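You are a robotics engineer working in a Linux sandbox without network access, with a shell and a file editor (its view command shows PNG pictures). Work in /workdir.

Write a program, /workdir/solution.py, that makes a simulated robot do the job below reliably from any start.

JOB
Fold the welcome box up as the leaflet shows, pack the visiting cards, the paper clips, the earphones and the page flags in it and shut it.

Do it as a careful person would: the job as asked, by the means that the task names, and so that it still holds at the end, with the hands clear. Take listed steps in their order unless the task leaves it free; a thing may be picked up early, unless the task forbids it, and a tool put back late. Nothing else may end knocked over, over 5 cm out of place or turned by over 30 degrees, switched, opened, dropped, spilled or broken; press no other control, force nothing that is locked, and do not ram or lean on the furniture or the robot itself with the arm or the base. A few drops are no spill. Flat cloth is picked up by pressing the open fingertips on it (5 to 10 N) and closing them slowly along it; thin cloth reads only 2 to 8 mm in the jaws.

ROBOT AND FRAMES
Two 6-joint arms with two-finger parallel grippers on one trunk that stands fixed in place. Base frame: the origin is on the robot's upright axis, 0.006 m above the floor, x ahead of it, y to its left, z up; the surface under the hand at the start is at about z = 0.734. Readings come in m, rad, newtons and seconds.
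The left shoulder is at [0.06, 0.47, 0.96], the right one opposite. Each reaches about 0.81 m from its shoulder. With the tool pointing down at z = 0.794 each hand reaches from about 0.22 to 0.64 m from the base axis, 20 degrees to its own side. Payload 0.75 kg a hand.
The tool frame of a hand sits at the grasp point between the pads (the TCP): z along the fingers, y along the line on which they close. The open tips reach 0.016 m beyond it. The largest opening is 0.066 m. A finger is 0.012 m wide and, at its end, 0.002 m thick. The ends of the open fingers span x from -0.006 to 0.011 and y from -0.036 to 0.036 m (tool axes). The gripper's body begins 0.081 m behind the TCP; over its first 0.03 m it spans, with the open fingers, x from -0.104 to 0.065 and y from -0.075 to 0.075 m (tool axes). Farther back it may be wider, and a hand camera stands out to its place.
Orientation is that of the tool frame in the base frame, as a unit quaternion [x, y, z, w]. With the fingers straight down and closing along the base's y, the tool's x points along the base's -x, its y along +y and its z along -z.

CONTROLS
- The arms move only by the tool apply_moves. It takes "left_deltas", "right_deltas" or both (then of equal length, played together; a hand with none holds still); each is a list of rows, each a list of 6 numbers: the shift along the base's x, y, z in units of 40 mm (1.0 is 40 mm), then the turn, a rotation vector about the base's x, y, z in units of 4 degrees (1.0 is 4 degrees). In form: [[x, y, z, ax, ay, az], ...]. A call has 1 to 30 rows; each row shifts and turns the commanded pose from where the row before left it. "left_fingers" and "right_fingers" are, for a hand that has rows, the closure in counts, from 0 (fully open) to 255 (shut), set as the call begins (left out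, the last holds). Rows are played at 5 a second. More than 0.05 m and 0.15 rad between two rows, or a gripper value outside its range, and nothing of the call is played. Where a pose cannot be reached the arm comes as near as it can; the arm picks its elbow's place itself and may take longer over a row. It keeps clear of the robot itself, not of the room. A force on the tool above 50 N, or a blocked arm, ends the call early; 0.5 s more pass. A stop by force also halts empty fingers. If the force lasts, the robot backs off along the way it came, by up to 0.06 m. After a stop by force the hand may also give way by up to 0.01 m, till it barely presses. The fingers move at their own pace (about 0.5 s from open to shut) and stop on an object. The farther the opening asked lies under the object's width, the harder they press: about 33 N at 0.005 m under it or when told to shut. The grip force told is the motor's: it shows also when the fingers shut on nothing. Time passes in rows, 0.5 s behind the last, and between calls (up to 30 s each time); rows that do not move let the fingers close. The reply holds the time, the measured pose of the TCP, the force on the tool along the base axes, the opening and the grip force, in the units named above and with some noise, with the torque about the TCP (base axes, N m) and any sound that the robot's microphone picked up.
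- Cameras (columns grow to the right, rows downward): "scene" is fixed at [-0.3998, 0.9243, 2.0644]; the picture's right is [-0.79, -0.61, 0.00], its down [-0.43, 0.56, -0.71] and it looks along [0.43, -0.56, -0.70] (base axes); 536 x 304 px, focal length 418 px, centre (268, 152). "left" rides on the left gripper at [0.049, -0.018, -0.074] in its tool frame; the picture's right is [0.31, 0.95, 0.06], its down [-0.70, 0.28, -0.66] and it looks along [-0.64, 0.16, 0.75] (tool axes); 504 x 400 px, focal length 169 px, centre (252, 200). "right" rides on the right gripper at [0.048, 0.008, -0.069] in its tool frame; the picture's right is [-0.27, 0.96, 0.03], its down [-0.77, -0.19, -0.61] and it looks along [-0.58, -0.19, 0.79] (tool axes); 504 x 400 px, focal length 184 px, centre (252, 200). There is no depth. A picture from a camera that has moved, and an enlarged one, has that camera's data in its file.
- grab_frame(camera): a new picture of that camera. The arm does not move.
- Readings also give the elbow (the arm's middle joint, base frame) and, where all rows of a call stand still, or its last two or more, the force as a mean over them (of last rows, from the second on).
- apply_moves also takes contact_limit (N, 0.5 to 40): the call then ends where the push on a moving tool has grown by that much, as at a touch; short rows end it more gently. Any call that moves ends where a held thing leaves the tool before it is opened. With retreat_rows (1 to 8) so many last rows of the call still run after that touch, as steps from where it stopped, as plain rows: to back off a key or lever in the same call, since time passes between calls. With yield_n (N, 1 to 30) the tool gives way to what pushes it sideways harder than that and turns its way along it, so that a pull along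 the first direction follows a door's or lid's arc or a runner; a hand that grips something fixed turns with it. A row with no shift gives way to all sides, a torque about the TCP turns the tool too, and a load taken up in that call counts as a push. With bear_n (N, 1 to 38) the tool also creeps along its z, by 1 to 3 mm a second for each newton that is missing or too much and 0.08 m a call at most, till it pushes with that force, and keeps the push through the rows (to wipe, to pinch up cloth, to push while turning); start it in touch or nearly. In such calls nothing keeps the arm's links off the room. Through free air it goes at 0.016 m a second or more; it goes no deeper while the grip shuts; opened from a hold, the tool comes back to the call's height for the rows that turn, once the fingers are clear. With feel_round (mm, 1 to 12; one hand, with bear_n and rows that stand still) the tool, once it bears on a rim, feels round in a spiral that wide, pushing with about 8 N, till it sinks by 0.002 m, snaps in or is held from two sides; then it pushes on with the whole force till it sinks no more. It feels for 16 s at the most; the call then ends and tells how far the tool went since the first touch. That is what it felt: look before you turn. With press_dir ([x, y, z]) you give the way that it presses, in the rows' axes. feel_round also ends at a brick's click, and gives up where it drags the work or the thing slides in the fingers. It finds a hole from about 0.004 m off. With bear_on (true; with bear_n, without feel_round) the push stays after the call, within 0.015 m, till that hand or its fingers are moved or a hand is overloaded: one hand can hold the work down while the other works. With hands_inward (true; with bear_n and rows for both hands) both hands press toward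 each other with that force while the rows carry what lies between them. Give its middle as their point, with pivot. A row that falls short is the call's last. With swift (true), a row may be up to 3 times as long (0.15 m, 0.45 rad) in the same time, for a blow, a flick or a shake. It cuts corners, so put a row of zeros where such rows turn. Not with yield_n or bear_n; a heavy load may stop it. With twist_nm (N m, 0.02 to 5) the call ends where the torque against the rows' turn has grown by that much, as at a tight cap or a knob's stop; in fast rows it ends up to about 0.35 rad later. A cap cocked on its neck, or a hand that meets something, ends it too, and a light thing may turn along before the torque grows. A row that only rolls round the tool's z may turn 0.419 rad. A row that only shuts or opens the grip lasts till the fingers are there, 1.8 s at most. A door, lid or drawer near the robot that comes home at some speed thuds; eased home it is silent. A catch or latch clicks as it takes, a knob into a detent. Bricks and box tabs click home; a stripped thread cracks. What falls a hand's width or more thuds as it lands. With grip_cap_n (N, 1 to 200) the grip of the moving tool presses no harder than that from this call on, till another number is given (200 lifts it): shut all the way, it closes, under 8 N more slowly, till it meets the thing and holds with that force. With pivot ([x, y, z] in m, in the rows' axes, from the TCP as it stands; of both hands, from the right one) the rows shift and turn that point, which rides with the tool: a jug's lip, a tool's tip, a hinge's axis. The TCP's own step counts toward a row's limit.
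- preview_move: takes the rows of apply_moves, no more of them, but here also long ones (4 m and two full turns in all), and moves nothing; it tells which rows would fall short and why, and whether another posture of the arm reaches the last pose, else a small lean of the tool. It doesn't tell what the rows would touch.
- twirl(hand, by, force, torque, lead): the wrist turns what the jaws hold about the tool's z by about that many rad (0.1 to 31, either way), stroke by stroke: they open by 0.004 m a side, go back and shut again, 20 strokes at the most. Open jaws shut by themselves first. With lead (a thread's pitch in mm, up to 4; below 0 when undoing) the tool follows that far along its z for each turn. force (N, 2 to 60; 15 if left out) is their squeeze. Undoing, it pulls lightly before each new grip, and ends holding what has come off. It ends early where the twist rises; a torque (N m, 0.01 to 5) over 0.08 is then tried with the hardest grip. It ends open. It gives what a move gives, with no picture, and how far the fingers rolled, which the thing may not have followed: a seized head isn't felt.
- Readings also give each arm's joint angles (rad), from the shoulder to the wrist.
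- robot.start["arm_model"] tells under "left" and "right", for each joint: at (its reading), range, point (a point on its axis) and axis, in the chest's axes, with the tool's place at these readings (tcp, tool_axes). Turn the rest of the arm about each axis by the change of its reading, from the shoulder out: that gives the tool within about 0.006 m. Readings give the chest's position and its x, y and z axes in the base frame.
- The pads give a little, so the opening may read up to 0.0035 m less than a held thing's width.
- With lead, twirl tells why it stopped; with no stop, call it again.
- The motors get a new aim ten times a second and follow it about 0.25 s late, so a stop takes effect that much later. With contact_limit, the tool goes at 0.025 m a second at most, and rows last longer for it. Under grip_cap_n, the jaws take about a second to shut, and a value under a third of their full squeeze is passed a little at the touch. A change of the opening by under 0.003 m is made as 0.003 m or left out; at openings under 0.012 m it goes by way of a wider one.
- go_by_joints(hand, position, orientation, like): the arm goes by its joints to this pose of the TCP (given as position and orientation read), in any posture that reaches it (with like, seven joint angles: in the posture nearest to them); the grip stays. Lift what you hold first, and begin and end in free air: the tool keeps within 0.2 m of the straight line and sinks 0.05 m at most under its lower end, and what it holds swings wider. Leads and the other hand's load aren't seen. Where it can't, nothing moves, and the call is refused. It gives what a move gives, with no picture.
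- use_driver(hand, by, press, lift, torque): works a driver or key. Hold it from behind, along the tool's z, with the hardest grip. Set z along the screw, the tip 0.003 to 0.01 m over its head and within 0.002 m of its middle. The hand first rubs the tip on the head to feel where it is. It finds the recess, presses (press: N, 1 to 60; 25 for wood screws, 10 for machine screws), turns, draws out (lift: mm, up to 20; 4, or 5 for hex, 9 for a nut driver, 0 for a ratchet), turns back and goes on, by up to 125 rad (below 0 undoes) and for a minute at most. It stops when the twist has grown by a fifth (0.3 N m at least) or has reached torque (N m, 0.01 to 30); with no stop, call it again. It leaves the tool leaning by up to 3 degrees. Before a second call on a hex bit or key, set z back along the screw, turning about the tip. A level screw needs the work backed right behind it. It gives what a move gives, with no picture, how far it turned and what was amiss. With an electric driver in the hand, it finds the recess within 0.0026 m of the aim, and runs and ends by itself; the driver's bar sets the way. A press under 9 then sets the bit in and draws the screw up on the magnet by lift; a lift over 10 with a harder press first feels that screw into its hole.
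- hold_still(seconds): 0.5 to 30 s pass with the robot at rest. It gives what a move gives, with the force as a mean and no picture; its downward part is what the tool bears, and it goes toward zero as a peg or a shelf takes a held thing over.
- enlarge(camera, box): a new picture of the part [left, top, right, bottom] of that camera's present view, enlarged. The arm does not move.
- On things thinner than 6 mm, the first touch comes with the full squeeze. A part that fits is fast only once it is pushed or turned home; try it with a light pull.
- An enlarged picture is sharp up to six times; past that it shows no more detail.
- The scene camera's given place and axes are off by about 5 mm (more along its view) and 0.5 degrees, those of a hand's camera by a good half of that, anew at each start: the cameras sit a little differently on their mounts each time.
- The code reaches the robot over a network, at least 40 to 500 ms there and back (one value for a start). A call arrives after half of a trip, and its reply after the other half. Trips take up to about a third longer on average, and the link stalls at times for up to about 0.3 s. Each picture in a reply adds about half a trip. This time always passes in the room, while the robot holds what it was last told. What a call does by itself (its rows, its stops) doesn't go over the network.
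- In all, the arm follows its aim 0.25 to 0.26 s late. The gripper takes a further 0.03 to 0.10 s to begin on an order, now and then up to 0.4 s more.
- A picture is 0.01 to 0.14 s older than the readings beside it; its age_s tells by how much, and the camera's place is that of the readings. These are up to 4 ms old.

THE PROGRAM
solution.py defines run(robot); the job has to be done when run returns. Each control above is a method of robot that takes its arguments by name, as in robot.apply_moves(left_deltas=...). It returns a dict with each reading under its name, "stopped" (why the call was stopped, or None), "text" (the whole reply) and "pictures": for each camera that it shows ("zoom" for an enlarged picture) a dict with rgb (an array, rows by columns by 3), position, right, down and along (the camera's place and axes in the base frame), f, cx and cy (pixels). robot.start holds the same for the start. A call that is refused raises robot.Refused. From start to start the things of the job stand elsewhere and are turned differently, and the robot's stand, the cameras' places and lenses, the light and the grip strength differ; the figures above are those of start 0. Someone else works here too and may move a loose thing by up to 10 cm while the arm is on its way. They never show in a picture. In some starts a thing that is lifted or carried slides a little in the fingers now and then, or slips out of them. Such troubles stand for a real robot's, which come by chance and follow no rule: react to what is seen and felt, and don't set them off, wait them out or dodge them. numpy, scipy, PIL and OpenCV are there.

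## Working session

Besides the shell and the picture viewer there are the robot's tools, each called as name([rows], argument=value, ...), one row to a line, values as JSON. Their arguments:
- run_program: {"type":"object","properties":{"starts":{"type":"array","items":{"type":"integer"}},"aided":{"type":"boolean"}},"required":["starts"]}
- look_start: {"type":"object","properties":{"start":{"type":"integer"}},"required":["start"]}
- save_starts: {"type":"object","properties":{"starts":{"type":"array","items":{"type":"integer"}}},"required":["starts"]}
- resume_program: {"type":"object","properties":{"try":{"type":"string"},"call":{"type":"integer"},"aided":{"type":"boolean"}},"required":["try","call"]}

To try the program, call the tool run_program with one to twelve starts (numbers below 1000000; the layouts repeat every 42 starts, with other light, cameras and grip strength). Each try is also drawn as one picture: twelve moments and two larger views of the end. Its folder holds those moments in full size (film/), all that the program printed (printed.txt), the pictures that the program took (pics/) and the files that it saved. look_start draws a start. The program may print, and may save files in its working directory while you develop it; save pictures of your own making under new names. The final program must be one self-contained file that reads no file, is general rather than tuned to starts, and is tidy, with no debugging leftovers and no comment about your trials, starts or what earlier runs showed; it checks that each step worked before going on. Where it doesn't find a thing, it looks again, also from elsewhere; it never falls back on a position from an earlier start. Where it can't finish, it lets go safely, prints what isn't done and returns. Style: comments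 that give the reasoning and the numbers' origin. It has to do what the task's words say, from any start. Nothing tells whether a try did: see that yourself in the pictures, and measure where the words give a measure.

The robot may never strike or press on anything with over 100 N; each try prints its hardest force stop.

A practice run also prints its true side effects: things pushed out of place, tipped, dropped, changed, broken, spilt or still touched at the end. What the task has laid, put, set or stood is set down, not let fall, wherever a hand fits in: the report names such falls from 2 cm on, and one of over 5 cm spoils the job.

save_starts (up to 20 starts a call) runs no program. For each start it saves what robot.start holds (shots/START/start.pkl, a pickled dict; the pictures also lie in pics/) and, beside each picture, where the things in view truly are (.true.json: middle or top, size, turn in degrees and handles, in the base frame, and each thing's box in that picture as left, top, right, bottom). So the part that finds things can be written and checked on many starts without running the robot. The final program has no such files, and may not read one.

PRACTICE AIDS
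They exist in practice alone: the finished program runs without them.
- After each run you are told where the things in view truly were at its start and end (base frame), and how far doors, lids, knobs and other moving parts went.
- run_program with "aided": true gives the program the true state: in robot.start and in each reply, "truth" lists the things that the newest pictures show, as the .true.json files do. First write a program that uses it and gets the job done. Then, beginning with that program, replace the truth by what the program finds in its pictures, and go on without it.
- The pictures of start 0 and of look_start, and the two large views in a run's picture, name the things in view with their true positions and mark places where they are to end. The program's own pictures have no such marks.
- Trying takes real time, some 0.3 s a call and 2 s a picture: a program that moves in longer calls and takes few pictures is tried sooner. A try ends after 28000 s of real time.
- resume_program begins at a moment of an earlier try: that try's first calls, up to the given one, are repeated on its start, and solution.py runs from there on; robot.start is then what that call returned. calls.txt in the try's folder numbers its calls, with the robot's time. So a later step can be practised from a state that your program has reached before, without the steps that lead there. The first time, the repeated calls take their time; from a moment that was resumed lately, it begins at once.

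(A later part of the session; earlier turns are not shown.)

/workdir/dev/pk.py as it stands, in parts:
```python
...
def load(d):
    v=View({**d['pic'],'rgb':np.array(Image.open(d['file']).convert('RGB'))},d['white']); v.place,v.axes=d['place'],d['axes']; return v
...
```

run_program(starts=[116,117,118,119,120,121,122,123,124,125])

```text
start 116: the program ran to its end; ended at 1945 s after 892 calls; force stops 0; side effects: none; picture: runs/098_start116/film.png
truly, at the start (base frame, m): welcome box middle [0.448, -0.013, 0.743], turned 18.0 degrees; visiting cards middle [0.483, -0.328, 0.751], turned 118.0 degrees; welcome box inside top [0.448, -0.012, 0.745], turned 18.0 degrees; paper clips middle [0.499, 0.336, 0.751], turned 20.0 degrees; earphones middle [0.61, 0.321, 0.752], turned 176.0 degrees; page flags middle [0.551, -0.405, 0.75], turned 157.0 degrees; welcome box left front ear middle [0.376, -0.15, 0.743], turned to -0.0 degrees (shut 90.0, open 0.0); welcome box left lid wing middle [0.287, 0.156, 0.743], turned to 0.0 degrees (shut 90.0, open 0.0); welcome box left side middle [0.342, -0.047, 0.743], turned to 0.0 degrees (shut 90.0, open 0.0); welcome box lid middle [0.384, 0.184, 0.743], turned to 0.0 degrees (shut 90.0, open 0.0); welcome box left back ear middle [0.31, 0.053, 0.743], turned to 0.0 degrees (shut 90.0, open 0.0); welcome box back wall middle [0.415, 0.088, 0.743], turned to -0.0 degrees (shut 90.0, open 0.0); welcome box lid flap middle [0.355, 0.276, 0.743], turned to 0.0 degrees (shut 90.0, open 0.0); welcome box front wall middle [0.481, -0.114, 0.743], turned to -0.0 degrees (shut 90.0, open 0.0); welcome box wall top middle [0.489, -0.141, 0.743], turned to -0.0 degrees (shut 90.0, open 0.0); welcome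 box inner wall middle [0.498, -0.167, 0.743], turned to 0.0 degrees (shut 90.0, open 0.0)
truly, at the end (base frame, m): welcome box middle [0.401, -0.009, 0.743], turned -1.0 degrees; visiting cards middle [0.379, -0.032, 0.754], turned 179.0 degrees; paper clips middle [0.369, 0.04, 0.754], turned 179.0 degrees; page flags middle [0.447, -0.034, 0.753], turned 90.0 degrees; welcome box wall top middle [0.4, -0.088, 0.792], turned to 87.1 degrees (shut 90.0, open 0.0); welcome box front wall middle [0.4, -0.091, 0.768], turned to 89.4 degrees (shut 90.0, open 0.0); welcome box left front ear middle [0.342, -0.087, 0.768], turned to 89.6 degrees (shut 90.0, open 0.0); welcome box inner wall middle [0.4, -0.084, 0.768], turned to 92.0 degrees (shut 90.0, open 0.0); welcome box back wall middle [0.402, 0.073, 0.768], turned to 89.2 degrees (shut 90.0, open 0.0); welcome box left back ear middle [0.343, 0.07, 0.768], turned to 89.5 degrees (shut 90.0, open 0.0); welcome box lid middle [0.401, -0.003, 0.789], turned to 92.8 degrees (shut 90.0, open 0.0)
truly, parts that move: welcome box left front ear turns from 90 (shut) to 0 (open) degrees: -0 at the start, -8.9 to 142.7 on the way, 89.6 at the end; welcome box left lid wing turns from 90 (shut) to 0 (open) degrees: 0 at the start, 0 to 153.3 on the way, 91.7 at the end; welcome box left side turns from 90 (shut) to 0 (open) degrees: 0 at the start, 0 to 131.8 on the way, 89.4 at the end; welcome box lid turns from 90 (shut) to 0 (open) degrees: 0 at the start, -1.1 to 92.8 on the way, 92.8 at the end; welcome box left back ear turns from 90 (shut) to 0 (open) degrees: 0 at the start, 0 to 146.8 on the way, 89.5 at the end; welcome box back wall turns from 90 (shut) to 0 (open) degrees: -0 at the start, -0.6 to 90.5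 on the way, 89.2 at the end; welcome box lid flap turns from 90 (shut) to 0 (open) degrees: 0 at the start, 0 to 122.7 on the way, 87.2 at the end; welcome box front wall turns from 90 (shut) to 0 (open) degrees: -0 at the start, -0 to 94.4 on the way, 89.4 at the end
The box is folded, packed and shut.

start 117: the program ran to its end; ended at 2514 s after 981 calls; force stops 0; side effects: none; picture: runs/098_start117/film.png
truly, at the start (base frame, m): welcome box middle [0.332, -0.106, 0.738], turned 1.0 degrees; visiting cards middle [0.407, 0.25, 0.747], turned -48.0 degrees; welcome box inside top [0.332, -0.104, 0.74], turned 1.0 degrees; paper clips middle [0.498, 0.206, 0.747], turned -174.0 degrees; earphones middle [0.352, -0.45, 0.748], turned 109.0 degrees; page flags middle [0.48, -0.445, 0.746], turned -113.0 degrees; welcome box inner wall middle [0.335, -0.267, 0.738], turned to 0.0 degrees (shut 90.0, open 0.0); welcome box wall top middle [0.335, -0.24, 0.738], turned to -0.0 degrees (shut 90.0, open 0.0); welcome box right front ear middle [0.445, -0.211, 0.738], turned to -0.0 degrees (shut 90.0, open 0.0); welcome box back wall middle [0.33, 0.001, 0.738], turned to -0.0 degrees (shut 90.0, open 0.0); welcome box lid middle [0.329, 0.102, 0.738], turned to 0.0 degrees (shut 90.0, open 0.0); welcome box front wall middle [0.334, -0.212, 0.738], turned to -0.0 degrees (shut 90.0, open 0.0); welcome box right lid wing middle [0.429, 0.107, 0.738], turned to 0.0 degrees (shut 90.0, open 0.0); welcome box right back ear middle [0.441, 0.002, 0.738], turned to 0.0 degrees (shut 90.0, open 0.0); welcome box left lid wing middle [0.228, 0.103, 0.738], turned to 0.0 degrees (shut 90.0, open 0.0); welcome box left back ear middle [0.22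, -0.002, 0.738], turned to 0.0 degrees (shut 90.0, open 0.0)
truly, at the end (base frame, m): welcome box middle [0.414, 0.0, 0.738], turned 1.0 degrees; visiting cards middle [0.438, 0.037, 0.75], turned 0.0 degrees; welcome box inside top [0.414, 0.001, 0.74], turned 1.0 degrees; paper clips middle [0.38, -0.033, 0.75], turned -180.0 degrees; earphones middle [0.445, -0.028, 0.751], turned 1.0 degrees; page flags middle [0.367, 0.037, 0.749], turned 90.0 degrees; fuse carrier middle [0.372, 0.423, 0.758], turned -60.0 degrees; fuse block middle [0.372, 0.423, 0.747], turned -60.0 degrees; fuse module middle [0.385, 0.519, 0.755], turned -138.0 degrees; mains module middle [0.522, 0.425, 0.755], turned -98.0 degrees; end block middle [0.351, 0.574, 0.752], turned -49.0 degrees; mains module middle [0.5, 0.594, 0.755], turned -96.0 degrees; welcome box wall top middle [0.415, -0.079, 0.788], turned to 77.0 degrees (shut 90.0, open 0.0); welcome box front wall middle [0.415, -0.082, 0.763], turned to 89.6 degrees (shut 90.0, open 0.0); welcome box inner wall middle [0.415, -0.075, 0.765], turned to 102.0 degrees (shut 90.0, open 0.0); welcome box back wall middle [0.413, 0.081, 0.763], turned to 90.3 degrees (shut 90.0, open 0.0)
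truly, parts that move: welcome box inner wall turns from 90 (shut) to 0 (open) degrees: 0 at the start, -0.7 to 134.2 on the way, 102 at the end; welcome box wall top turns from 90 (shut) to 0 (open) degrees: -0 at the start, -0.8 to 82.4 on the way, 77 at the end; welcome box right front ear turns from 90 (shut) to 0 (open) degrees: -0 at the start, -21.9 to 146.9 on the way, 89.6 at the end; welcome box back wall turns from 90 (shut) to 0 (open) degrees: -0 at the start, -0.7 to 90.6 on the way, 90.3 at the end; welcome box lid turns from 90 (shut) to 0 (open) degrees: 0 at the start, -1.2 to 91.4 on the way, 91.4 at the end; welcome box front wall turns from 90 (shut) to 0 (open) degrees: -0 at the start, -0 to 95.2 on the way, 89.6 at the end; welcome box right lid wing turns from 90 (shut) to 0 (open) degrees: 0 at the start, 0 to 153.6 on the way, 91.9 at the end; welcome box right back ear turns from 90 (shut) to 0 (open) degrees: 0 at the start, 0 to 147.3 on the way, 90 at the end
The box is folded, packed and shut.

start 118: the program ran to its end; ended at 2362 s after 912 calls; force stops 0; side effects: none; picture: runs/098_start118/film.png
truly, at the start (base frame, m): welcome box middle [0.4, -0.033, 0.746], turned 21.0 degrees; visiting cards middle [0.387, 0.351, 0.754], turned 72.0 degrees; welcome box inside top [0.399, -0.031, 0.748], turned 21.0 degrees; paper clips middle [0.498, 0.306, 0.755], turned 11.0 degrees; earphones middle [0.52, -0.38, 0.756], turned -141.0 degrees; page flags middle [0.586, -0.274, 0.753], turned 137.0 degrees; welcome box right lid wing middle [0.419, 0.2, 0.746], turned to 0.0 degrees (shut 90.0, open 0.0); welcome box lid middle [0.326, 0.161, 0.746], turned to -0.0 degrees (shut 90.0, open 0.0); welcome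 box lid flap middle [0.292, 0.251, 0.746], turned to 0.0 degrees (shut 90.0, open 0.0); welcome box right back ear middle [0.466, 0.105, 0.746], turned to 0.0 degrees (shut 90.0, open 0.0); welcome box back wall middle [0.362, 0.066, 0.746], turned to -0.0 degrees (shut 90.0, open 0.0); welcome box left lid wing middle [0.231, 0.128, 0.746], turned to 0.0 degrees (shut 90.0, open 0.0); welcome box left back ear middle [0.259, 0.026, 0.746], turned to 0.0 degrees (shut 90.0, open 0.0); welcome box left front ear middle [0.335, -0.173, 0.746], turned to -0.0 degrees (shut 90.0, open 0.0); welcome box left side middle [0.296, -0.073, 0.746], turned to 0.0 degrees (shut 90.0, open 0.0); welcome box right side middle [0.504, 0.007, 0.746], turned to 0.0 degrees (shut 90.0, open 0.0)
truly, at the end (base frame, m): welcome box middle [0.401, 0.002, 0.746], turned 2.0 degrees; visiting cards middle [0.425, 0.036, 0.757], turned -178.0 degrees; welcome box inside top [0.401, 0.004, 0.748], turned 2.0 degrees; paper clips middle [0.365, -0.025, 0.758], turned 1.0 degrees; earphones middle [0.445, -0.023, 0.759], turned -178.0 degrees; page flags middle [0.356, 0.042, 0.756], turned 93.0 degrees; fuse carrier middle [0.394, 0.509, 0.766], turned -56.0 degrees; fuse block middle [0.394, 0.509, 0.755], turned -56.0 degrees; fuse module middle [0.54, 0.606, 0.763], turned -62.0 degrees; end block middle [0.459, 0.658, 0.759], turned -58.0 degrees; mains module middle [0.634, 0.563, 0.763], turned -119.0 degrees; welcome box wall top middle [0.404, -0.076, 0.795], turned to 90.1 degrees (shut 90.0, open 0.0); welcome box back wall middle [0.398, 0.085, 0.771], turned to 87.4 degrees (shut 90.0, open 0.0); welcome box left back ear middle [0.339, 0.079, 0.771], turned to 89.4 degrees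 (shut 90.0, open 0.0); welcome box right back ear middle [0.458, 0.082, 0.771], turned to 89.4 degrees (shut 90.0, open 0.0); welcome box front wall middle [0.404, -0.08, 0.771], turned to 89.4 degrees (shut 90.0, open 0.0)
truly, parts that move: welcome box right lid wing turns from 90 (shut) to 0 (open) degrees: 0 at the start, 0 to 152.6 on the way, 91.2 at the end; welcome box lid turns from 90 (shut) to 0 (open) degrees: -0 at the start, -1 to 92 on the way, 92 at the end; welcome box lid flap turns from 90 (shut) to 0 (open) degrees: 0 at the start, 0 to 119.2 on the way, 87.5 at the end; welcome box right back ear turns from 90 (shut) to 0 (open) degrees: 0 at the start, 0 to 149.9 on the way, 89.4 at the end; welcome box back wall turns from 90 (shut) to 0 (open) degrees: -0 at the start, -0.5 to 90.6 on the way, 87.4 at the end; welcome box left lid wing turns from 90 (shut) to 0 (open) degrees: 0 at the start, 0 to 152.5 on the way, 91.2 at the end; welcome box left back ear turns from 90 (shut) to 0 (open) degrees: 0 at the start, 0 to 147.7 on the way, 89.4 at the end; welcome box left front ear turns from 90 (shut) to 0 (open) degrees: -0 at the start, -6.7 to 143.7 on the way, 89.6 at the end
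The box is folded, packed and shut.

start 119: the program ran to its end; ended at 2258 s after 962 calls; force stops 0; side effects: none; picture: runs/098_start119/film.png
truly, at the start (base frame, m): welcome box middle [0.39, -0.01, 0.748], turned 2.0 degrees; visiting cards middle [0.606, 0.303, 0.756], turned -166.0 degrees; welcome box inside top [0.39, -0.008, 0.749], turned 2.0 degrees; paper clips middle [0.307, 0.351, 0.756], turned 50.0 degrees; earphones middle [0.417, -0.328, 0.757], turned 141.0 degrees; page flags middle [0.661, -0.356, 0.756], turned 99.0 degrees; welcome box left front ear middle [0.282, -0.12, 0.748], turned to -0.0 degrees (shut 90.0, open 0.0); welcome box front wall middle [0.393, -0.116, 0.748], turned to -0.0 degrees (shut 90.0, open 0.0); welcome box wall top middle [0.394, -0.144, 0.748], turned to -0.0 degrees (shut 90.0, open 0.0); welcome box inner wall middle [0.395, -0.171, 0.748], turned to 0.0 degrees (shut 90.0, open 0.0); welcome box left side middle [0.279, -0.013, 0.748], turned to 0.0 degrees (shut 90.0, open 0.0); welcome box right front ear middle [0.504, -0.114, 0.748], turned to -0.0 degrees (shut 90.0, open 0.0); welcome box left lid wing middle [0.283, 0.198, 0.748], turned to 0.0 degrees (shut 90.0, open 0.0); welcome box left back ear middle [0.276, 0.093, 0.748], turned to 0.0 degrees (shut 90.0, open 0.0); welcome box lid middle [0.384, 0.198, 0.748], turned to 0.0 degrees (shut 90.0, open 0.0); welcome box back wall middle [0.387, 0.097, 0.748], turned to -0.0 degrees (shut 90.0, open 0.0)
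truly, at the end (base frame, m): welcome box middle [0.406, -0.008, 0.748], turned 0.0 degrees; visiting cards middle [0.38, -0.033, 0.759], turned -180.0 degrees; paper clips middle [0.44, 0.039, 0.759], turned 180.0 degrees; earphones middle [0.37, 0.037, 0.76], turned 0.0 degrees; fuse carrier middle [0.335, 0.504, 0.767], turned -102.0 degrees; fuse block middle [0.335, 0.504, 0.756], turned -102.0 degrees; fuse module middle [0.511, 0.565, 0.764], turned -86.0 degrees; mains module middle [0.595, 0.571, 0.764], turned -86.0 degrees; welcome box wall top middle [0.406, -0.086, 0.797], turned to 88.9 degrees (shut 90.0, open 0.0); welcome box front wall middle [0.406, -0.09, 0.772], turned to 89.4 degrees (shut 90.0, open 0.0); welcome box lid flap middle [0.406, -0.078, 0.781], turned to 88.3 degrees (shut 90.0, open 0.0); welcome box inner wall middle [0.406, -0.082, 0.773], turned to 90.3 degrees (shut 90.0, open 0.0); welcome box back wall middle [0.406, 0.075, 0.772], turned to 87.3 degrees (shut 90.0, open 0.0); welcome box left back ear middle [0.347, 0.071, 0.772], turned to 89.5 degrees (shut 90.0, open 0.0); welcome box right back ear middle [0.465, 0.071, 0.772], turned to 89.5 degrees (shut 90.0, open 0.0); welcome box lid middle [0.406, 0.0, 0.799], turned to 91.1 degrees (shut 90.0, open 0.0)
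truly, parts that move: welcome box left front ear turns from 90 (shut) to 0 (open) degrees: -0 at the start, -14 to 143.8 on the way, 89.6 at the end; welcome box front wall turns from 90 (shut) to 0 (open) degrees: -0 at the start, -0.1 to 94.5 on the way, 89.4 at the end; welcome box wall top turns from 90 (shut) to 0 (open) degrees: -0 at the start, -0 to 94.4 on the way, 88.9 at the end; welcome box inner wall turns from 90 (shut) to 0 (open) degrees: 0 at the start, -1.5 to 111.2 on the way, 90.3 at the end; welcome box left side turns from 90 (shut) to 0 (open) degrees: 0 at the start, 0 to 130.8 on the way, 91 at the end; welcome box right front ear turns from 90 (shut) to 0 (open) degrees: -0 at the start, -12.7 to 144.8 on the way, 89.6 at the end; welcome box left lid wing turns from 90 (shut) to 0 (open) degrees: 0 at the start, 0 to 151.7 on the way, 90.7 at the end; welcome box left back ear turns from 90 (shut) to 0 (open) degrees: 0 at the start, 0 to 148.2 on the way, 89.5 at the end
The box is folded, packed and shut.

start 120: the program ran to its end; ended at 2183 s after 905 calls; force stops 0; side effects: none; picture: runs/098_start120/film.png
truly, at the start (base frame, m): welcome box middle [0.435, -0.057, 0.739], turned 1.0 degrees; visiting cards middle [0.336, -0.399, 0.747], turned -78.0 degrees; welcome box inside top [0.435, -0.055, 0.74], turned 1.0 degrees; paper clips middle [0.331, 0.332, 0.748], turned 106.0 degrees; earphones middle [0.562, 0.352, 0.749], turned 45.0 degrees; page flags middle [0.565, -0.311, 0.746], turned -13.0 degrees; welcome box left front ear middle [0.326, -0.166, 0.739], turned to -0.0 degrees (shut 90.0, open 0.0); welcome box left side middle [0.324, -0.058, 0.739], turned to 0.0 degrees (shut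 90.0, open 0.0); welcome box left back ear middle [0.323, 0.048, 0.739], turned to 0.0 degrees (shut 90.0, open 0.0); welcome box front wall middle [0.437, -0.163, 0.739], turned to -0.0 degrees (shut 90.0, open 0.0); welcome box wall top middle [0.437, -0.191, 0.739], turned to -0.0 degrees (shut 90.0, open 0.0); welcome box left lid wing middle [0.332, 0.152, 0.739], turned to 0.0 degrees (shut 90.0, open 0.0); welcome box inner wall middle [0.437, -0.219, 0.739], turned to 0.0 degrees (shut 90.0, open 0.0); welcome box back wall middle [0.434, 0.049, 0.739], turned to -0.0 degrees (shut 90.0, open 0.0); welcome box lid middle [0.433, 0.15, 0.739], turned to 0.0 degrees (shut 90.0, open 0.0); welcome box right front ear middle [0.548, -0.163, 0.739], turned to -0.0 degrees (shut 90.0, open 0.0)
truly, at the end (base frame, m): welcome box middle [0.409, -0.007, 0.739], turned 1.0 degrees; visiting cards middle [0.437, -0.031, 0.75], turned 0.0 degrees; paper clips middle [0.447, 0.042, 0.751], turned 1.0 degrees; earphones middle [0.375, 0.037, 0.752], turned 1.0 degrees; page flags middle [0.368, -0.028, 0.749], turned -90.0 degrees; fuse module middle [0.365, 0.52, 0.755], turned -124.0 degrees; mains module middle [0.479, 0.552, 0.755], turned -131.0 degrees; end block middle [0.29, 0.604, 0.753], turned -45.0 degrees; mains module middle [0.508, 0.629, 0.755], turned -106.0 degrees; welcome box wall top middle [0.41, -0.085, 0.788], turned to 88.9 degrees (shut 90.0, open 0.0); welcome box front wall middle [0.41, -0.088, 0.763], turned to 89.4 degrees (shut 90.0, open 0.0); welcome box back wall middle [0.408, 0.076, 0.763], turned to 87.4 degrees (shut 90.0, open 0.0); welcome box inner wall middle [0.41, -0.081, 0.764], turned to 90.3 degrees (shut 90.0, open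 0.0); welcome box lid flap middle [0.41, -0.077, 0.768], turned to 87.2 degrees (shut 90.0, open 0.0); welcome box right front ear middle [0.468, -0.084, 0.764], turned to 89.6 degrees (shut 90.0, open 0.0); welcome box right back ear middle [0.468, 0.072, 0.764], turned to 89.4 degrees (shut 90.0, open 0.0)
truly, parts that move: welcome box left front ear turns from 90 (shut) to 0 (open) degrees: -0 at the start, -6.9 to 146.8 on the way, 89.6 at the end; welcome box left side turns from 90 (shut) to 0 (open) degrees: 0 at the start, 0 to 130.7 on the way, 89.4 at the end; welcome box left back ear turns from 90 (shut) to 0 (open) degrees: 0 at the start, 0 to 148.6 on the way, 89.4 at the end; welcome box front wall turns from 90 (shut) to 0 (open) degrees: -0 at the start, -0 to 94.6 on the way, 89.4 at the end; welcome box wall top turns from 90 (shut) to 0 (open) degrees: -0 at the start, -0 to 94.6 on the way, 88.9 at the end; welcome box left lid wing turns from 90 (shut) to 0 (open) degrees: 0 at the start, 0 to 153.3 on the way, 91.7 at the end; welcome box inner wall turns from 90 (shut) to 0 (open) degrees: 0 at the start, 0 to 111.2 on the way, 90.3 at the end; welcome box back wall turns from 90 (shut) to 0 (open) degrees: -0 at the start, -1.1 to 90.6 on the way, 87.4 at the end
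The box is folded, packed and shut.

start 121: the program ran to its end; ended at 2041 s after 927 calls; force stops 0; side effects: none; picture: runs/098_start121/film.png
truly, at the start (base frame, m): welcome box middle [0.406, -0.042, 0.751], turned 14.0 degrees; visiting cards middle [0.352, 0.365, 0.759], turned 93.0 degrees; welcome box inside top [0.406, -0.04, 0.753], turned 14.0 degrees; paper clips middle [0.485, -0.297, 0.76], turned 140.0 degrees; earphones middle [0.613, 0.362, 0.761], turned -80.0 degrees; page flags middle [0.419, -0.402, 0.759], turned 137.0 degrees; welcome box left front ear middle [0.325, -0.173, 0.751], turned to -0.0 degrees (shut 90.0, open 0.0); welcome box left side middle [0.299, -0.069, 0.751], turned to 0.0 degrees (shut 90.0, open 0.0); welcome box lid middle [0.356, 0.159, 0.751], turned to 0.0 degrees (shut 90.0, open 0.0); welcome box front wall middle [0.432, -0.145, 0.751], turned to -0.0 degrees (shut 90.0, open 0.0); welcome box left lid wing middle [0.257, 0.138, 0.751], turned to 0.0 degrees (shut 90.0, open 0.0); welcome box wall top middle [0.439, -0.172, 0.751], turned to -0.0 degrees (shut 90.0, open 0.0); welcome box back wall middle [0.38, 0.061, 0.751], turned to -0.0 degrees (shut 90.0, open 0.0); welcome box inner wall middle [0.446, -0.198, 0.751], turned to 0.0 degrees (shut 90.0, open 0.0); welcome box left back ear middle [0.273, 0.034, 0.751], turned to 0.0 degrees (shut 90.0, open 0.0); welcome box lid flap middle [0.332, 0.253, 0.751], turned to 0.0 degrees (shut 90.0, open 0.0)
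truly, at the end (base frame, m): welcome box middle [0.406, -0.005, 0.751], turned 1.0 degrees; visiting cards middle [0.43, 0.033, 0.762], turned -180.0 degrees; paper clips middle [0.441, -0.036, 0.763], turned -179.0 degrees; earphones middle [0.377, -0.031, 0.764], turned 1.0 degrees; page flags middle [0.36, 0.036, 0.762], turned -90.0 degrees; mains module middle [0.48, 0.542, 0.768], turned -147.0 degrees; fuse block middle [0.241, 0.573, 0.76], turned -92.0 degrees; fuse module middle [0.376, 0.674, 0.768], turned -102.0 degrees; welcome box wall top middle [0.407, -0.083, 0.8], turned to 88.3 degrees (shut 90.0, open 0.0); end block middle [0.23, 0.649, 0.764], turned -34.0 degrees; welcome box front wall middle [0.407, -0.087, 0.776], turned to 89.4 degrees (shut 90.0, open 0.0); welcome box inner wall middle [0.407, -0.079, 0.776], turned to 90.9 degrees (shut 90.0, open 0.0); welcome box lid flap middle [0.407, -0.075, 0.778], turned to 86.4 degrees (shut 90.0, open 0.0); welcome box back wall middle [0.405, 0.078, 0.776], turned to 87.5 degrees (shut 90.0, open 0.0); welcome box left back ear middle [0.346, 0.073, 0.776], turned to 89.4 degrees (shut 90.0, open 0.0); welcome box right back ear middle [0.464, 0.074, 0.776], turned to 89.4 degrees (shut 90.0, open 0.0)
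truly, parts that move: welcome box left front ear turns from 90 (shut) to 0 (open) degrees: -0 at the start, -7.5 to 143.2 on the way, 89.6 at the end; welcome box left side turns from 90 (shut) to 0 (open) degrees: 0 at the start, 0 to 131.1 on the way, 89.4 at the end; welcome box lid turns from 90 (shut) to 0 (open) degrees: 0 at the start, -0.9 to 93.2 on the way, 93.2 at the end; welcome box front wall turns from 90 (shut) to 0 (open) degrees: -0 at the start, -0 to 90.6 on the way, 89.4 at the end; welcome box left lid wing turns from 90 (shut) to 0 (open) degrees: 0 at the start, 0 to 155.6 on the way, 93.1 at the end; welcome box wall top turns from 90 (shut) to 0 (open) degrees: -0 at the start, -0 to 94 on the way, 88.3 at the end; welcome box back wall turns from 90 (shut) to 0 (open) degrees: -0 at the start, -0.1 to 90.6 on the way, 87.5 at the end; welcome box inner wall turns from 90 (shut) to 0 (open) degrees: 0 at the start, -4.5 to 111.4 on the way, 90.9 at the end
The box is folded, packed and shut.

start 122: the program ran to its end; ended at 2188 s after 992 calls; force stops 0; side effects: none; picture: runs/098_start122/film.png
truly, at the start (base frame, m): welcome box middle [0.457, -0.136, 0.748], turned -9.0 degrees; visiting cards middle [0.631, 0.281, 0.757], turned 67.0 degrees; welcome box inside top [0.457, -0.135, 0.75], turned -9.0 degrees; paper clips middle [0.446, 0.353, 0.757], turned -49.0 degrees; earphones middle [0.277, -0.365, 0.757], turned 170.0 degrees; page flags middle [0.497, -0.53, 0.755], turned 146.0 degrees; welcome box left lid wing middle [0.39, 0.087, 0.748], turned to 0.0 degrees (shut 90.0, open 0.0); welcome box left back ear middle [0.364, -0.015, 0.748], turned to 0.0 degrees (shut 90.0, open 0.0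); welcome box lid middle [0.489, 0.068, 0.748], turned to 0.0 degrees (shut 90.0, open 0.0); welcome box back wall middle [0.473, -0.031, 0.748], turned to -0.0 degrees (shut 90.0, open 0.0); welcome box lid flap middle [0.504, 0.164, 0.748], turned to 0.0 degrees (shut 90.0, open 0.0); welcome box left side middle [0.347, -0.119, 0.748], turned to 0.0 degrees (shut 90.0, open 0.0); welcome box left front ear middle [0.33, -0.225, 0.748], turned to -0.0 degrees (shut 90.0, open 0.0); welcome box right lid wing middle [0.589, 0.056, 0.748], turned to 0.0 degrees (shut 90.0, open 0.0); welcome box right back ear middle [0.583, -0.049, 0.748], turned to 0.0 degrees (shut 90.0, open 0.0); welcome box front wall middle [0.44, -0.241, 0.748], turned to -0.0 degrees (shut 90.0, open 0.0)
truly, at the end (base frame, m): welcome box middle [0.406, -0.017, 0.748], turned 2.0 degrees; visiting cards middle [0.379, -0.041, 0.76], turned 1.0 degrees; paper clips middle [0.44, 0.022, 0.76], turned 0.0 degrees; earphones middle [0.369, 0.027, 0.76], turned 2.0 degrees; fuse carrier middle [0.399, 0.435, 0.768], turned -52.0 degrees; fuse block middle [0.399, 0.435, 0.757], turned -52.0 degrees; fuse module middle [0.517, 0.526, 0.765], turned -86.0 degrees; mains module middle [0.594, 0.455, 0.765], turned -81.0 degrees; welcome box wall top middle [0.409, -0.095, 0.798], turned to 88.2 degrees (shut 90.0, open 0.0); welcome box front wall middle [0.409, -0.099, 0.773], turned to 89.4 degrees (shut 90.0, open 0.0); welcome box left front ear middle [0.351, -0.097, 0.773], turned to 89.6 degrees (shut 90.0, open 0.0); welcome box inner wall middle [0.408, -0.091, 0.773], turned to 91.0 degrees (shut 90.0, open 0.0); welcome box lid flap middle [0.408, -0.087, 0.772], turned to 85.3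 degrees (shut 90.0, open 0.0); welcome box back wall middle [0.404, 0.066, 0.773], turned to 87.5 degrees (shut 90.0, open 0.0); mains module middle [0.654, 0.589, 0.765], turned -59.0 degrees; welcome box left back ear middle [0.345, 0.06, 0.773], turned to 89.4 degrees (shut 90.0, open 0.0)
truly, parts that move: welcome box left lid wing turns from 90 (shut) to 0 (open) degrees: 0 at the start, 0 to 146.4 on the way, 87.9 at the end; welcome box left back ear turns from 90 (shut) to 0 (open) degrees: 0 at the start, 0 to 148.2 on the way, 89.4 at the end; welcome box lid turns from 90 (shut) to 0 (open) degrees: 0 at the start, -0.9 to 94.4 on the way, 94.4 at the end; welcome box back wall turns from 90 (shut) to 0 (open) degrees: -0 at the start, -0.5 to 90.6 on the way, 87.5 at the end; welcome box lid flap turns from 90 (shut) to 0 (open) degrees: 0 at the start, 0 to 123.7 on the way, 85.3 at the end; welcome box left side turns from 90 (shut) to 0 (open) degrees: 0 at the start, 0 to 127.2 on the way, 89.6 at the end; welcome box left front ear turns from 90 (shut) to 0 (open) degrees: -0 at the start, -12.7 to 144 on the way, 89.6 at the end; welcome box right lid wing turns from 90 (shut) to 0 (open) degrees: 0 at the start, 0 to 152.3 on the way, 90.8 at the end
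Trouble: left hand out of reach, approached as far as the arm can: row 6 (row 6: the arm would meet the robot's body; short by 0.005 m and 0.017 rad)
The box is folded, packed and shut.

start 123: the program ran to its end; ended at 2085 s after 893 calls; force stops 0; side effects: none; picture: runs/098_start123/film.png
truly, at the start (base frame, m): welcome box middle [0.437, -0.122, 0.744], turned -2.0 degrees; visiting cards middle [0.325, 0.335, 0.752], turned -10.0 degrees; welcome box inside top [0.437, -0.12, 0.746], turned -2.0 degrees; paper clips middle [0.584, -0.443, 0.753], turned 171.0 degrees; earphones middle [0.473, -0.394, 0.754], turned -44.0 degrees; page flags middle [0.377, 0.235, 0.752], turned 0.0 degrees; welcome box front wall middle [0.433, -0.228, 0.744], turned to -0.0 degrees (shut 90.0, open 0.0); welcome box wall top middle [0.432, -0.256, 0.744], turned to -0.0 degrees (shut 90.0, open 0.0); welcome box inner wall middle [0.431, -0.283, 0.744], turned to 0.0 degrees (shut 90.0, open 0.0); welcome box left front ear middle [0.322, -0.225, 0.744], turned to -0.0 degrees (shut 90.0, open 0.0); welcome box left side middle [0.326, -0.118, 0.744], turned to 0.0 degrees (shut 90.0, open 0.0); welcome box right front ear middle [0.544, -0.233, 0.744], turned to -0.0 degrees (shut 90.0, open 0.0); welcome box right side middle [0.548, -0.125, 0.744], turned to 0.0 degrees (shut 90.0, open 0.0); welcome box left back ear middle [0.329, -0.012, 0.744], turned to 0.0 degrees (shut 90.0, open 0.0); welcome box left lid wing middle [0.343, 0.092, 0.744], turned to 0.0 degrees (shut 90.0, open 0.0); welcome box back wall middle [0.44, -0.015, 0.744], turned to -0.0 degrees (shut 90.0, open 0.0)
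truly, at the end (base frame, m): welcome box middle [0.403, -0.007, 0.744], turned -2.0 degrees; visiting cards middle [0.38, 0.03, 0.755], turned 178.0 degrees; welcome box inside top [0.403, -0.006, 0.746], turned -2.0 degrees; page flags middle [0.456, 0.031, 0.755], turned -92.0 degrees; fuse block middle [0.337, 0.488, 0.753], turned -95.0 degrees; fuse module middle [0.459, 0.514, 0.761], turned -80.0 degrees; end block middle [0.361, 0.56, 0.759], turned -83.0 degrees; mains module middle [0.61, 0.485, 0.761], turned -113.0 degrees; welcome box wall top middle [0.4, -0.086, 0.793], turned to 90.6 degrees (shut 90.0, open 0.0); welcome box front wall middle [0.4, -0.089, 0.769], turned to 89.4 degrees (shut 90.0, open 0.0); welcome box inner wall middle [0.401, -0.082, 0.769], turned to 88.6 degrees (shut 90.0, open 0.0); mains module middle [0.622, 0.599, 0.761], turned -105.0 degrees; welcome box back wall middle [0.405, 0.075, 0.769], turned to 88.7 degrees (shut 90.0, open 0.0); welcome box left back ear middle [0.346, 0.073, 0.769], turned to 89.5 degrees (shut 90.0, open 0.0); welcome box right back ear middle [0.464, 0.069, 0.769], turned to 89.5 degrees (shut 90.0, open 0.0); welcome box lid middle [0.403, -0.001, 0.79], turned to 93.5 degrees (shut 90.0, open 0.0)
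truly, parts that move: welcome box front wall turns from 90 (shut) to 0 (open) degrees: -0 at the start, -0 to 94.3 on the way, 89.4 at the end; welcome box wall top turns from 90 (shut) to 0 (open) degrees: -0 at the start, -0 to 97.9 on the way, 90.6 at the end; welcome box inner wall turns from 90 (shut) to 0 (open) degrees: 0 at the start, 0 to 110.7 on the way, 88.6 at the end; welcome box left front ear turns from 90 (shut) to 0 (open) degrees: -0 at the start, -8.8 to 145.6 on the way, 89.6 at the end; welcome box left side turns from 90 (shut) to 0 (open) degrees: 0 at the start, 0 to 132.9 on the way, 89.6 at the end; welcome box right front ear turns from 90 (shut) to 0 (open) degrees: -0 at the start, -17.6 to 144.7 on the way, 89.6 at the end; welcome box right side turns from 90 (shut) to 0 (open) degrees: 0 at the start, 0 to 130.5 on the way, 89.5 at the end; welcome box left back ear turns from 90 (shut) to 0 (open) degrees: 0 at the start, 0 to 148.3 on the way, 89.5 at the end
The box is folded, packed and shut.

start 124: the program ran to its end; ended at 2125 s after 948 calls; force stops 0; side effects: none; picture: runs/098_start124/film.png
truly, at the start (base frame, m): welcome box middle [0.347, -0.035, 0.733], turned -4.0 degrees; visiting cards middle [0.315, 0.35, 0.743], turned -169.0 degrees; welcome box inside top [0.347, -0.034, 0.735], turned -4.0 degrees; paper clips middle [0.311, -0.392, 0.742], turned 170.0 degrees; earphones middle [0.49, 0.454, 0.742], turned 47.0 degrees; page flags middle [0.53, -0.321, 0.74], turned 136.0 degrees; welcome box lid middle [0.361, 0.171, 0.733], turned to 0.0 degrees (shut 90.0, open 0.0); welcome box left lid wing middle [0.26, 0.181, 0.733], turned to 0.0 degrees (shut 90.0, open 0.0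); welcome box back wall middle [0.354, 0.071, 0.733], turned to -0.0 degrees (shut 90.0, open 0.0); welcome box left back ear middle [0.243, 0.077, 0.733], turned to 0.0 degrees (shut 90.0, open 0.0); welcome box lid flap middle [0.367, 0.268, 0.733], turned to 0.0 degrees (shut 90.0, open 0.0); welcome box inner wall middle [0.337, -0.197, 0.733], turned to 0.0 degrees (shut 90.0, open 0.0); welcome box wall top middle [0.339, -0.169, 0.733], turned to -0.0 degrees (shut 90.0, open 0.0); welcome box right lid wing middle [0.461, 0.168, 0.733], turned to 0.0 degrees (shut 90.0, open 0.0); welcome box front wall middle [0.341, -0.142, 0.733], turned to -0.0 degrees (shut 90.0, open 0.0); welcome box right front ear middle [0.451, -0.15, 0.733], turned to -0.0 degrees (shut 90.0, open 0.0)
truly, at the end (base frame, m): welcome box middle [0.408, -0.008, 0.733], turned 1.0 degrees; visiting cards middle [0.433, 0.031, 0.746], turned 1.0 degrees; welcome box inside top [0.408, -0.006, 0.735], turned 1.0 degrees; page flags middle [0.368, 0.03, 0.743], turned 91.0 degrees; fuse carrier middle [0.312, 0.547, 0.753], turned -97.0 degrees; mains module middle [0.459, 0.554, 0.75], turned -113.0 degrees; fuse block middle [0.312, 0.547, 0.742], turned -97.0 degrees; fuse module middle [0.333, 0.663, 0.75], turned -86.0 degrees; welcome box wall top middle [0.41, -0.087, 0.782], turned to 89.2 degrees (shut 90.0, open 0.0); mains module middle [0.425, 0.687, 0.75], turned -88.0 degrees; end block middle [0.252, 0.667, 0.748], turned -107.0 degrees; welcome box front wall middle [0.41, -0.09, 0.758], turned to 89.4 degrees (shut 90.0, open 0.0); welcome box back wall middle [0.406, 0.075, 0.758], turned to 87.4 degrees (shut 90.0, open 0.0); welcome box lid flap middle [0.41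, -0.078, 0.764], turned to 87.6 degrees (shut 90.0, open 0.0); welcome box left back ear middle [0.347, 0.069, 0.758], turned to 89.4 degrees (shut 90.0, open 0.0); welcome box right back ear middle [0.465, 0.072, 0.758], turned to 89.4 degrees (shut 90.0, open 0.0)
truly, parts that move: welcome box lid turns from 90 (shut) to 0 (open) degrees: 0 at the start, -1.4 to 92 on the way, 92 at the end; welcome box left lid wing turns from 90 (shut) to 0 (open) degrees: 0 at the start, 0 to 150.8 on the way, 90.1 at the end; welcome box back wall turns from 90 (shut) to 0 (open) degrees: -0 at the start, -0.8 to 90.6 on the way, 87.4 at the end; welcome box left back ear turns from 90 (shut) to 0 (open) degrees: 0 at the start, 0 to 147.1 on the way, 89.4 at the end; welcome box lid flap turns from 90 (shut) to 0 (open) degrees: 0 at the start, 0 to 120.5 on the way, 87.6 at the end; welcome box inner wall turns from 90 (shut) to 0 (open) degrees: 0 at the start, -0.7 to 110.8 on the way, 90 at the end; welcome box wall top turns from 90 (shut) to 0 (open) degrees: -0 at the start, -0 to 94.9 on the way, 89.2 at the end; welcome box right lid wing turns from 90 (shut) to 0 (open) degrees: 0 at the start, 0 to 153.8 on the way, 91.9 at the end
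Trouble: the looks at the blank do not agree
The box is folded, packed and shut.

start 125: the program ran to its end; ended at 1894 s after 862 calls; force stops 0; side effects: none; picture: runs/098_start125/film.png
truly, at the start (base frame, m): welcome box middle [0.337, -0.016, 0.746], turned -8.0 degrees; visiting cards middle [0.446, 0.418, 0.755], turned 138.0 degrees; welcome box inside top [0.338, -0.014, 0.748], turned -8.0 degrees; paper clips middle [0.53, 0.273, 0.755], turned -73.0 degrees; earphones middle [0.313, -0.38, 0.756], turned -64.0 degrees; page flags middle [0.516, -0.394, 0.754], turned -29.0 degrees; welcome box inner wall middle [0.313, -0.175, 0.746], turned to 0.0 degrees (shut 90.0, open 0.0); welcome box wall top middle [0.318, -0.148, 0.746], turned to -0.0 degrees (shut 90.0, open 0.0); welcome box right front ear middle [0.431, -0.138, 0.746], turned to -0.0 degrees (shut 90.0, open 0.0); welcome box front wall middle [0.322, -0.121, 0.746], turned to -0.0 degrees (shut 90.0, open 0.0); welcome box lid middle [0.368, 0.19, 0.746], turned to 0.0 degrees (shut 90.0, open 0.0); welcome box back wall middle [0.353, 0.09, 0.746], turned to -0.0 degrees (shut 90.0, open 0.0); welcome box left lid wing middle [0.269, 0.207, 0.746], turned to 0.0 degrees (shut 90.0, open 0.0); welcome box left back ear middle [0.243, 0.105, 0.746], turned to 0.0 degrees (shut 90.0, open 0.0); welcome box right side middle [0.447, -0.032, 0.746], turned to 0.0 degrees (shut 90.0, open 0.0); welcome box right lid wing middle [0.468, 0.178, 0.746], turned to 0.0 degrees (shut 90.0, open 0.0)
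truly, at the end (base frame, m): welcome box middle [0.406, 0.012, 0.746], turned 0.0 degrees; visiting cards middle [0.431, 0.039, 0.758], turned 0.0 degrees; paper clips middle [0.377, -0.018, 0.758], turned -180.0 degrees; page flags middle [0.357, 0.053, 0.757], turned 91.0 degrees; fuse block middle [0.381, 0.515, 0.755], turned -78.0 degrees; mains module middle [0.502, 0.519, 0.763], turned -72.0 degrees; fuse module middle [0.455, 0.592, 0.763], turned -133.0 degrees; end block middle [0.324, 0.605, 0.76], turned -60.0 degrees; welcome box back wall middle [0.405, 0.094, 0.771], turned to 87.4 degrees (shut 90.0, open 0.0); mains module middle [0.597, 0.6, 0.763], turned -103.0 degrees; welcome box left back ear middle [0.346, 0.09, 0.771], turned to 89.4 degrees (shut 90.0, open 0.0); welcome box right back ear middle [0.464, 0.091, 0.771], turned to 89.4 degrees (shut 90.0, open 0.0); welcome box wall top middle [0.406, -0.067, 0.795], turned to 90.6 degrees (shut 90.0, open 0.0); welcome box front wall middle [0.406, -0.07, 0.771], turned to 89.4 degrees (shut 90.0, open 0.0); welcome box inner wall middle [0.406, -0.063, 0.771], turned to 88.6 degrees (shut 90.0, open 0.0); welcome box lid flap middle [0.406, -0.058, 0.774], turned to 86.7 degrees (shut 90.0, open 0.0)
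truly, parts that move: welcome box inner wall turns from 90 (shut) to 0 (open) degrees: 0 at the start, -1.4 to 110.6 on the way, 88.6 at the end; welcome box wall top turns from 90 (shut) to 0 (open) degrees: -0 at the start, -0 to 98.6 on the way, 90.6 at the end; welcome box right front ear turns from 90 (shut) to 0 (open) degrees: -0 at the start, -8 to 144.2 on the way, 89.6 at the end; welcome box front wall turns from 90 (shut) to 0 (open) degrees: -0 at the start, -0 to 94.9 on the way, 89.4 at the end; welcome box lid turns from 90 (shut) to 0 (open) degrees: 0 at the start, -1.1 to 93 on the way, 93 at the end; welcome box back wall turns from 90 (shut) to 0 (open) degrees: -0 at the start, -0.4 to 90.5 on the way, 87.4 at the end; welcome box left lid wing turns from 90 (shut) to 0 (open) degrees: 0 at the start, 0 to 148.8 on the way, 88.9 at the end; welcome box left back ear turns from 90 (shut) to 0 (open) degrees: 0 at the start, 0 to 145.2 on the way, 89.4 at the end
The box is folded, packed and shut.
```

```bash
cd /workdir
cat > dev/stock.py <<'EOF'
# montage of the last look into the box before shutting, for each start of a run
import sys,glob,json,numpy as np,cv2
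ims=[]
for d in sorted(glob.glob('runs/%s_*'%sys.argv[1])):
    F=sorted(glob.glob(d+'/pics/*.json'),key=lambda f:int(f.split('/')[-1].split('_')[0]))
    f=[f for f in F if json.load(open(f))['position'][2]>0.93][-1]
    im=cv2.imread(f[:-4]+'png')[60:330,90:410].copy();cv2.putText(im,d.split('start')[1],(4,22),0,.8,(0,0,255),2);ims.append(im)
ims+=[ims[0]*0]*(-len(ims)%5)
cv2.imwrite('pics/m.png',cv2.resize(np.vstack([np.hstack(ims[i:i+5]) for i in range(0,len(ims),5)]),None,fx=.85,fy=.85,interpolation=cv2.INTER_AREA))
EOF
python3 dev/stock.py 098
```

```text
(no output)
```

View /workdir/pics/m.png

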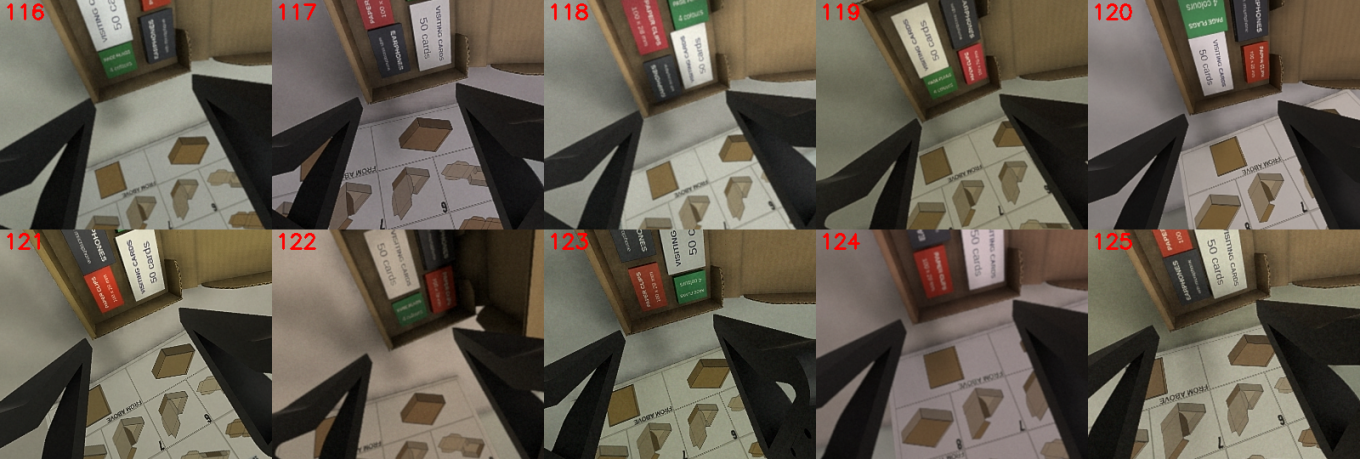

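```bash
cd /workdir; cat > dev/t36.py <<'EOF'
import glob,re,sys
for d in sys.argv[1:]:
    A={'FW':0,'WT':0,'IW':0};o=[];last=None
    for l in open('runs/%s/log.txt'%d):
        if 'MEASURE' in l: continue
        w=l.split()
        if len(w)<2: continue
        for k,v in re.findall(r' (FW|WT|IW)(-?\d+)',l): A[k]=int(v)
        cur='%d/%d/%d'%tuple(A.values())
        if cur!=last and max(A.values())>0: o.append('%s:%s=%s'%(w[0],w[1].split('.')[-1][:4],cur))
        last=cur
        if A['WT']+A['IW']>75: break
    print(d,' '.join(o))
EOF
python3 dev/t36.py 083_start89 089_start39 077_start0 085_start30 085_start24 089_start32
```

```text
083_start89 358:pry=1/-1/-1 387:pry=1/-1/20 397:rais=14/9/36 398:push=22/13/44 399:push=31/13/45 400:push=46/12/40 401:push=63/10/38 402:push=94/4/23 403:rais=94/3/23 404:rais=54/3/22 424:pres=53/3/22 433:push=62/3/22 434:push=76/3/22 435:push=90/6/27 436:roll=90/11/39 437:roll=90/18/56 438:roll=90/19/71
089_start39 329:pry=1/-1/-1 343:pry=1/5/13 353:rais=13/18/31 354:push=21/21/35 355:push=33/20/33 356:push=50/17/28 357:push=68/16/26 358:push=95/9/17 359:rais=96/9/16 360:rais=55/8/16 391:push=63/8/16 392:push=78/8/16 393:push=90/12/20 394:roll=90/20/31 395:roll=91/35/37 396:roll=90/50/37
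077_start0 404:pry=0/5/16 416:rais=12/17/34 417:push=21/20/38 418:push=30/21/41 419:push=49/18/34 420:push=66/16/31 421:push=94/8/20 422:rais=96/8/20 423:rais=55/8/20 424:let_=54/8/20 452:push=60/8/20 453:push=75/8/20 454:push=90/11/23 455:insi=90/11/24 456:insi=89/11/24 457:roll=91/18/32 458:roll=91/30/41 459:roll=90/48/42
085_start30 275:pry=1/0/0 289:pry=10/1/1 298:rais=27/10/9 299:push=33/20/14 300:push=47/14/8 301:push=59/13/6 302:push=74/12/6 303:push=97/14/8 304:insi=98/14/7 305:insi=97/14/7 306:insi=94/11/5 308:insi=97/13/6 310:rais=55/6/1 330:pres=54/6/1 338:push=57/7/1 339:push=68/7/1 340:push=82/7/1 341:push=91/17/9 342:roll=91/32/12 343:roll=90/52/12 344:roll=90/71/12
085_start24 237:pry=0/13/0 247:rais=9/36/12 248:push=15/48/13 249:push=22/53/13 250:push=36/53/12 251:push=51/53/11 252:push=94/26/2 254:rais=54/28/2 283:push=59/28/2 284:push=72/28/2 285:push=88/28/3 286:roll=90/41/6 287:roll=90/56/10 289:roll=90/69/15
089_start32 345:pry=0/12/1 357:rais=10/36/15 358:push=16/47/16 359:push=25/50/15 360:push=38/50/14 361:push=54/50/13 362:push=94/25/4 363:rais=95/25/4 364:rais=54/26/4 394:push=60/26/4 395:push=73/27/4 396:push=90/26/5 397:roll=90/41/9 398:roll=90/56/13 399:roll=90/68/18
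```

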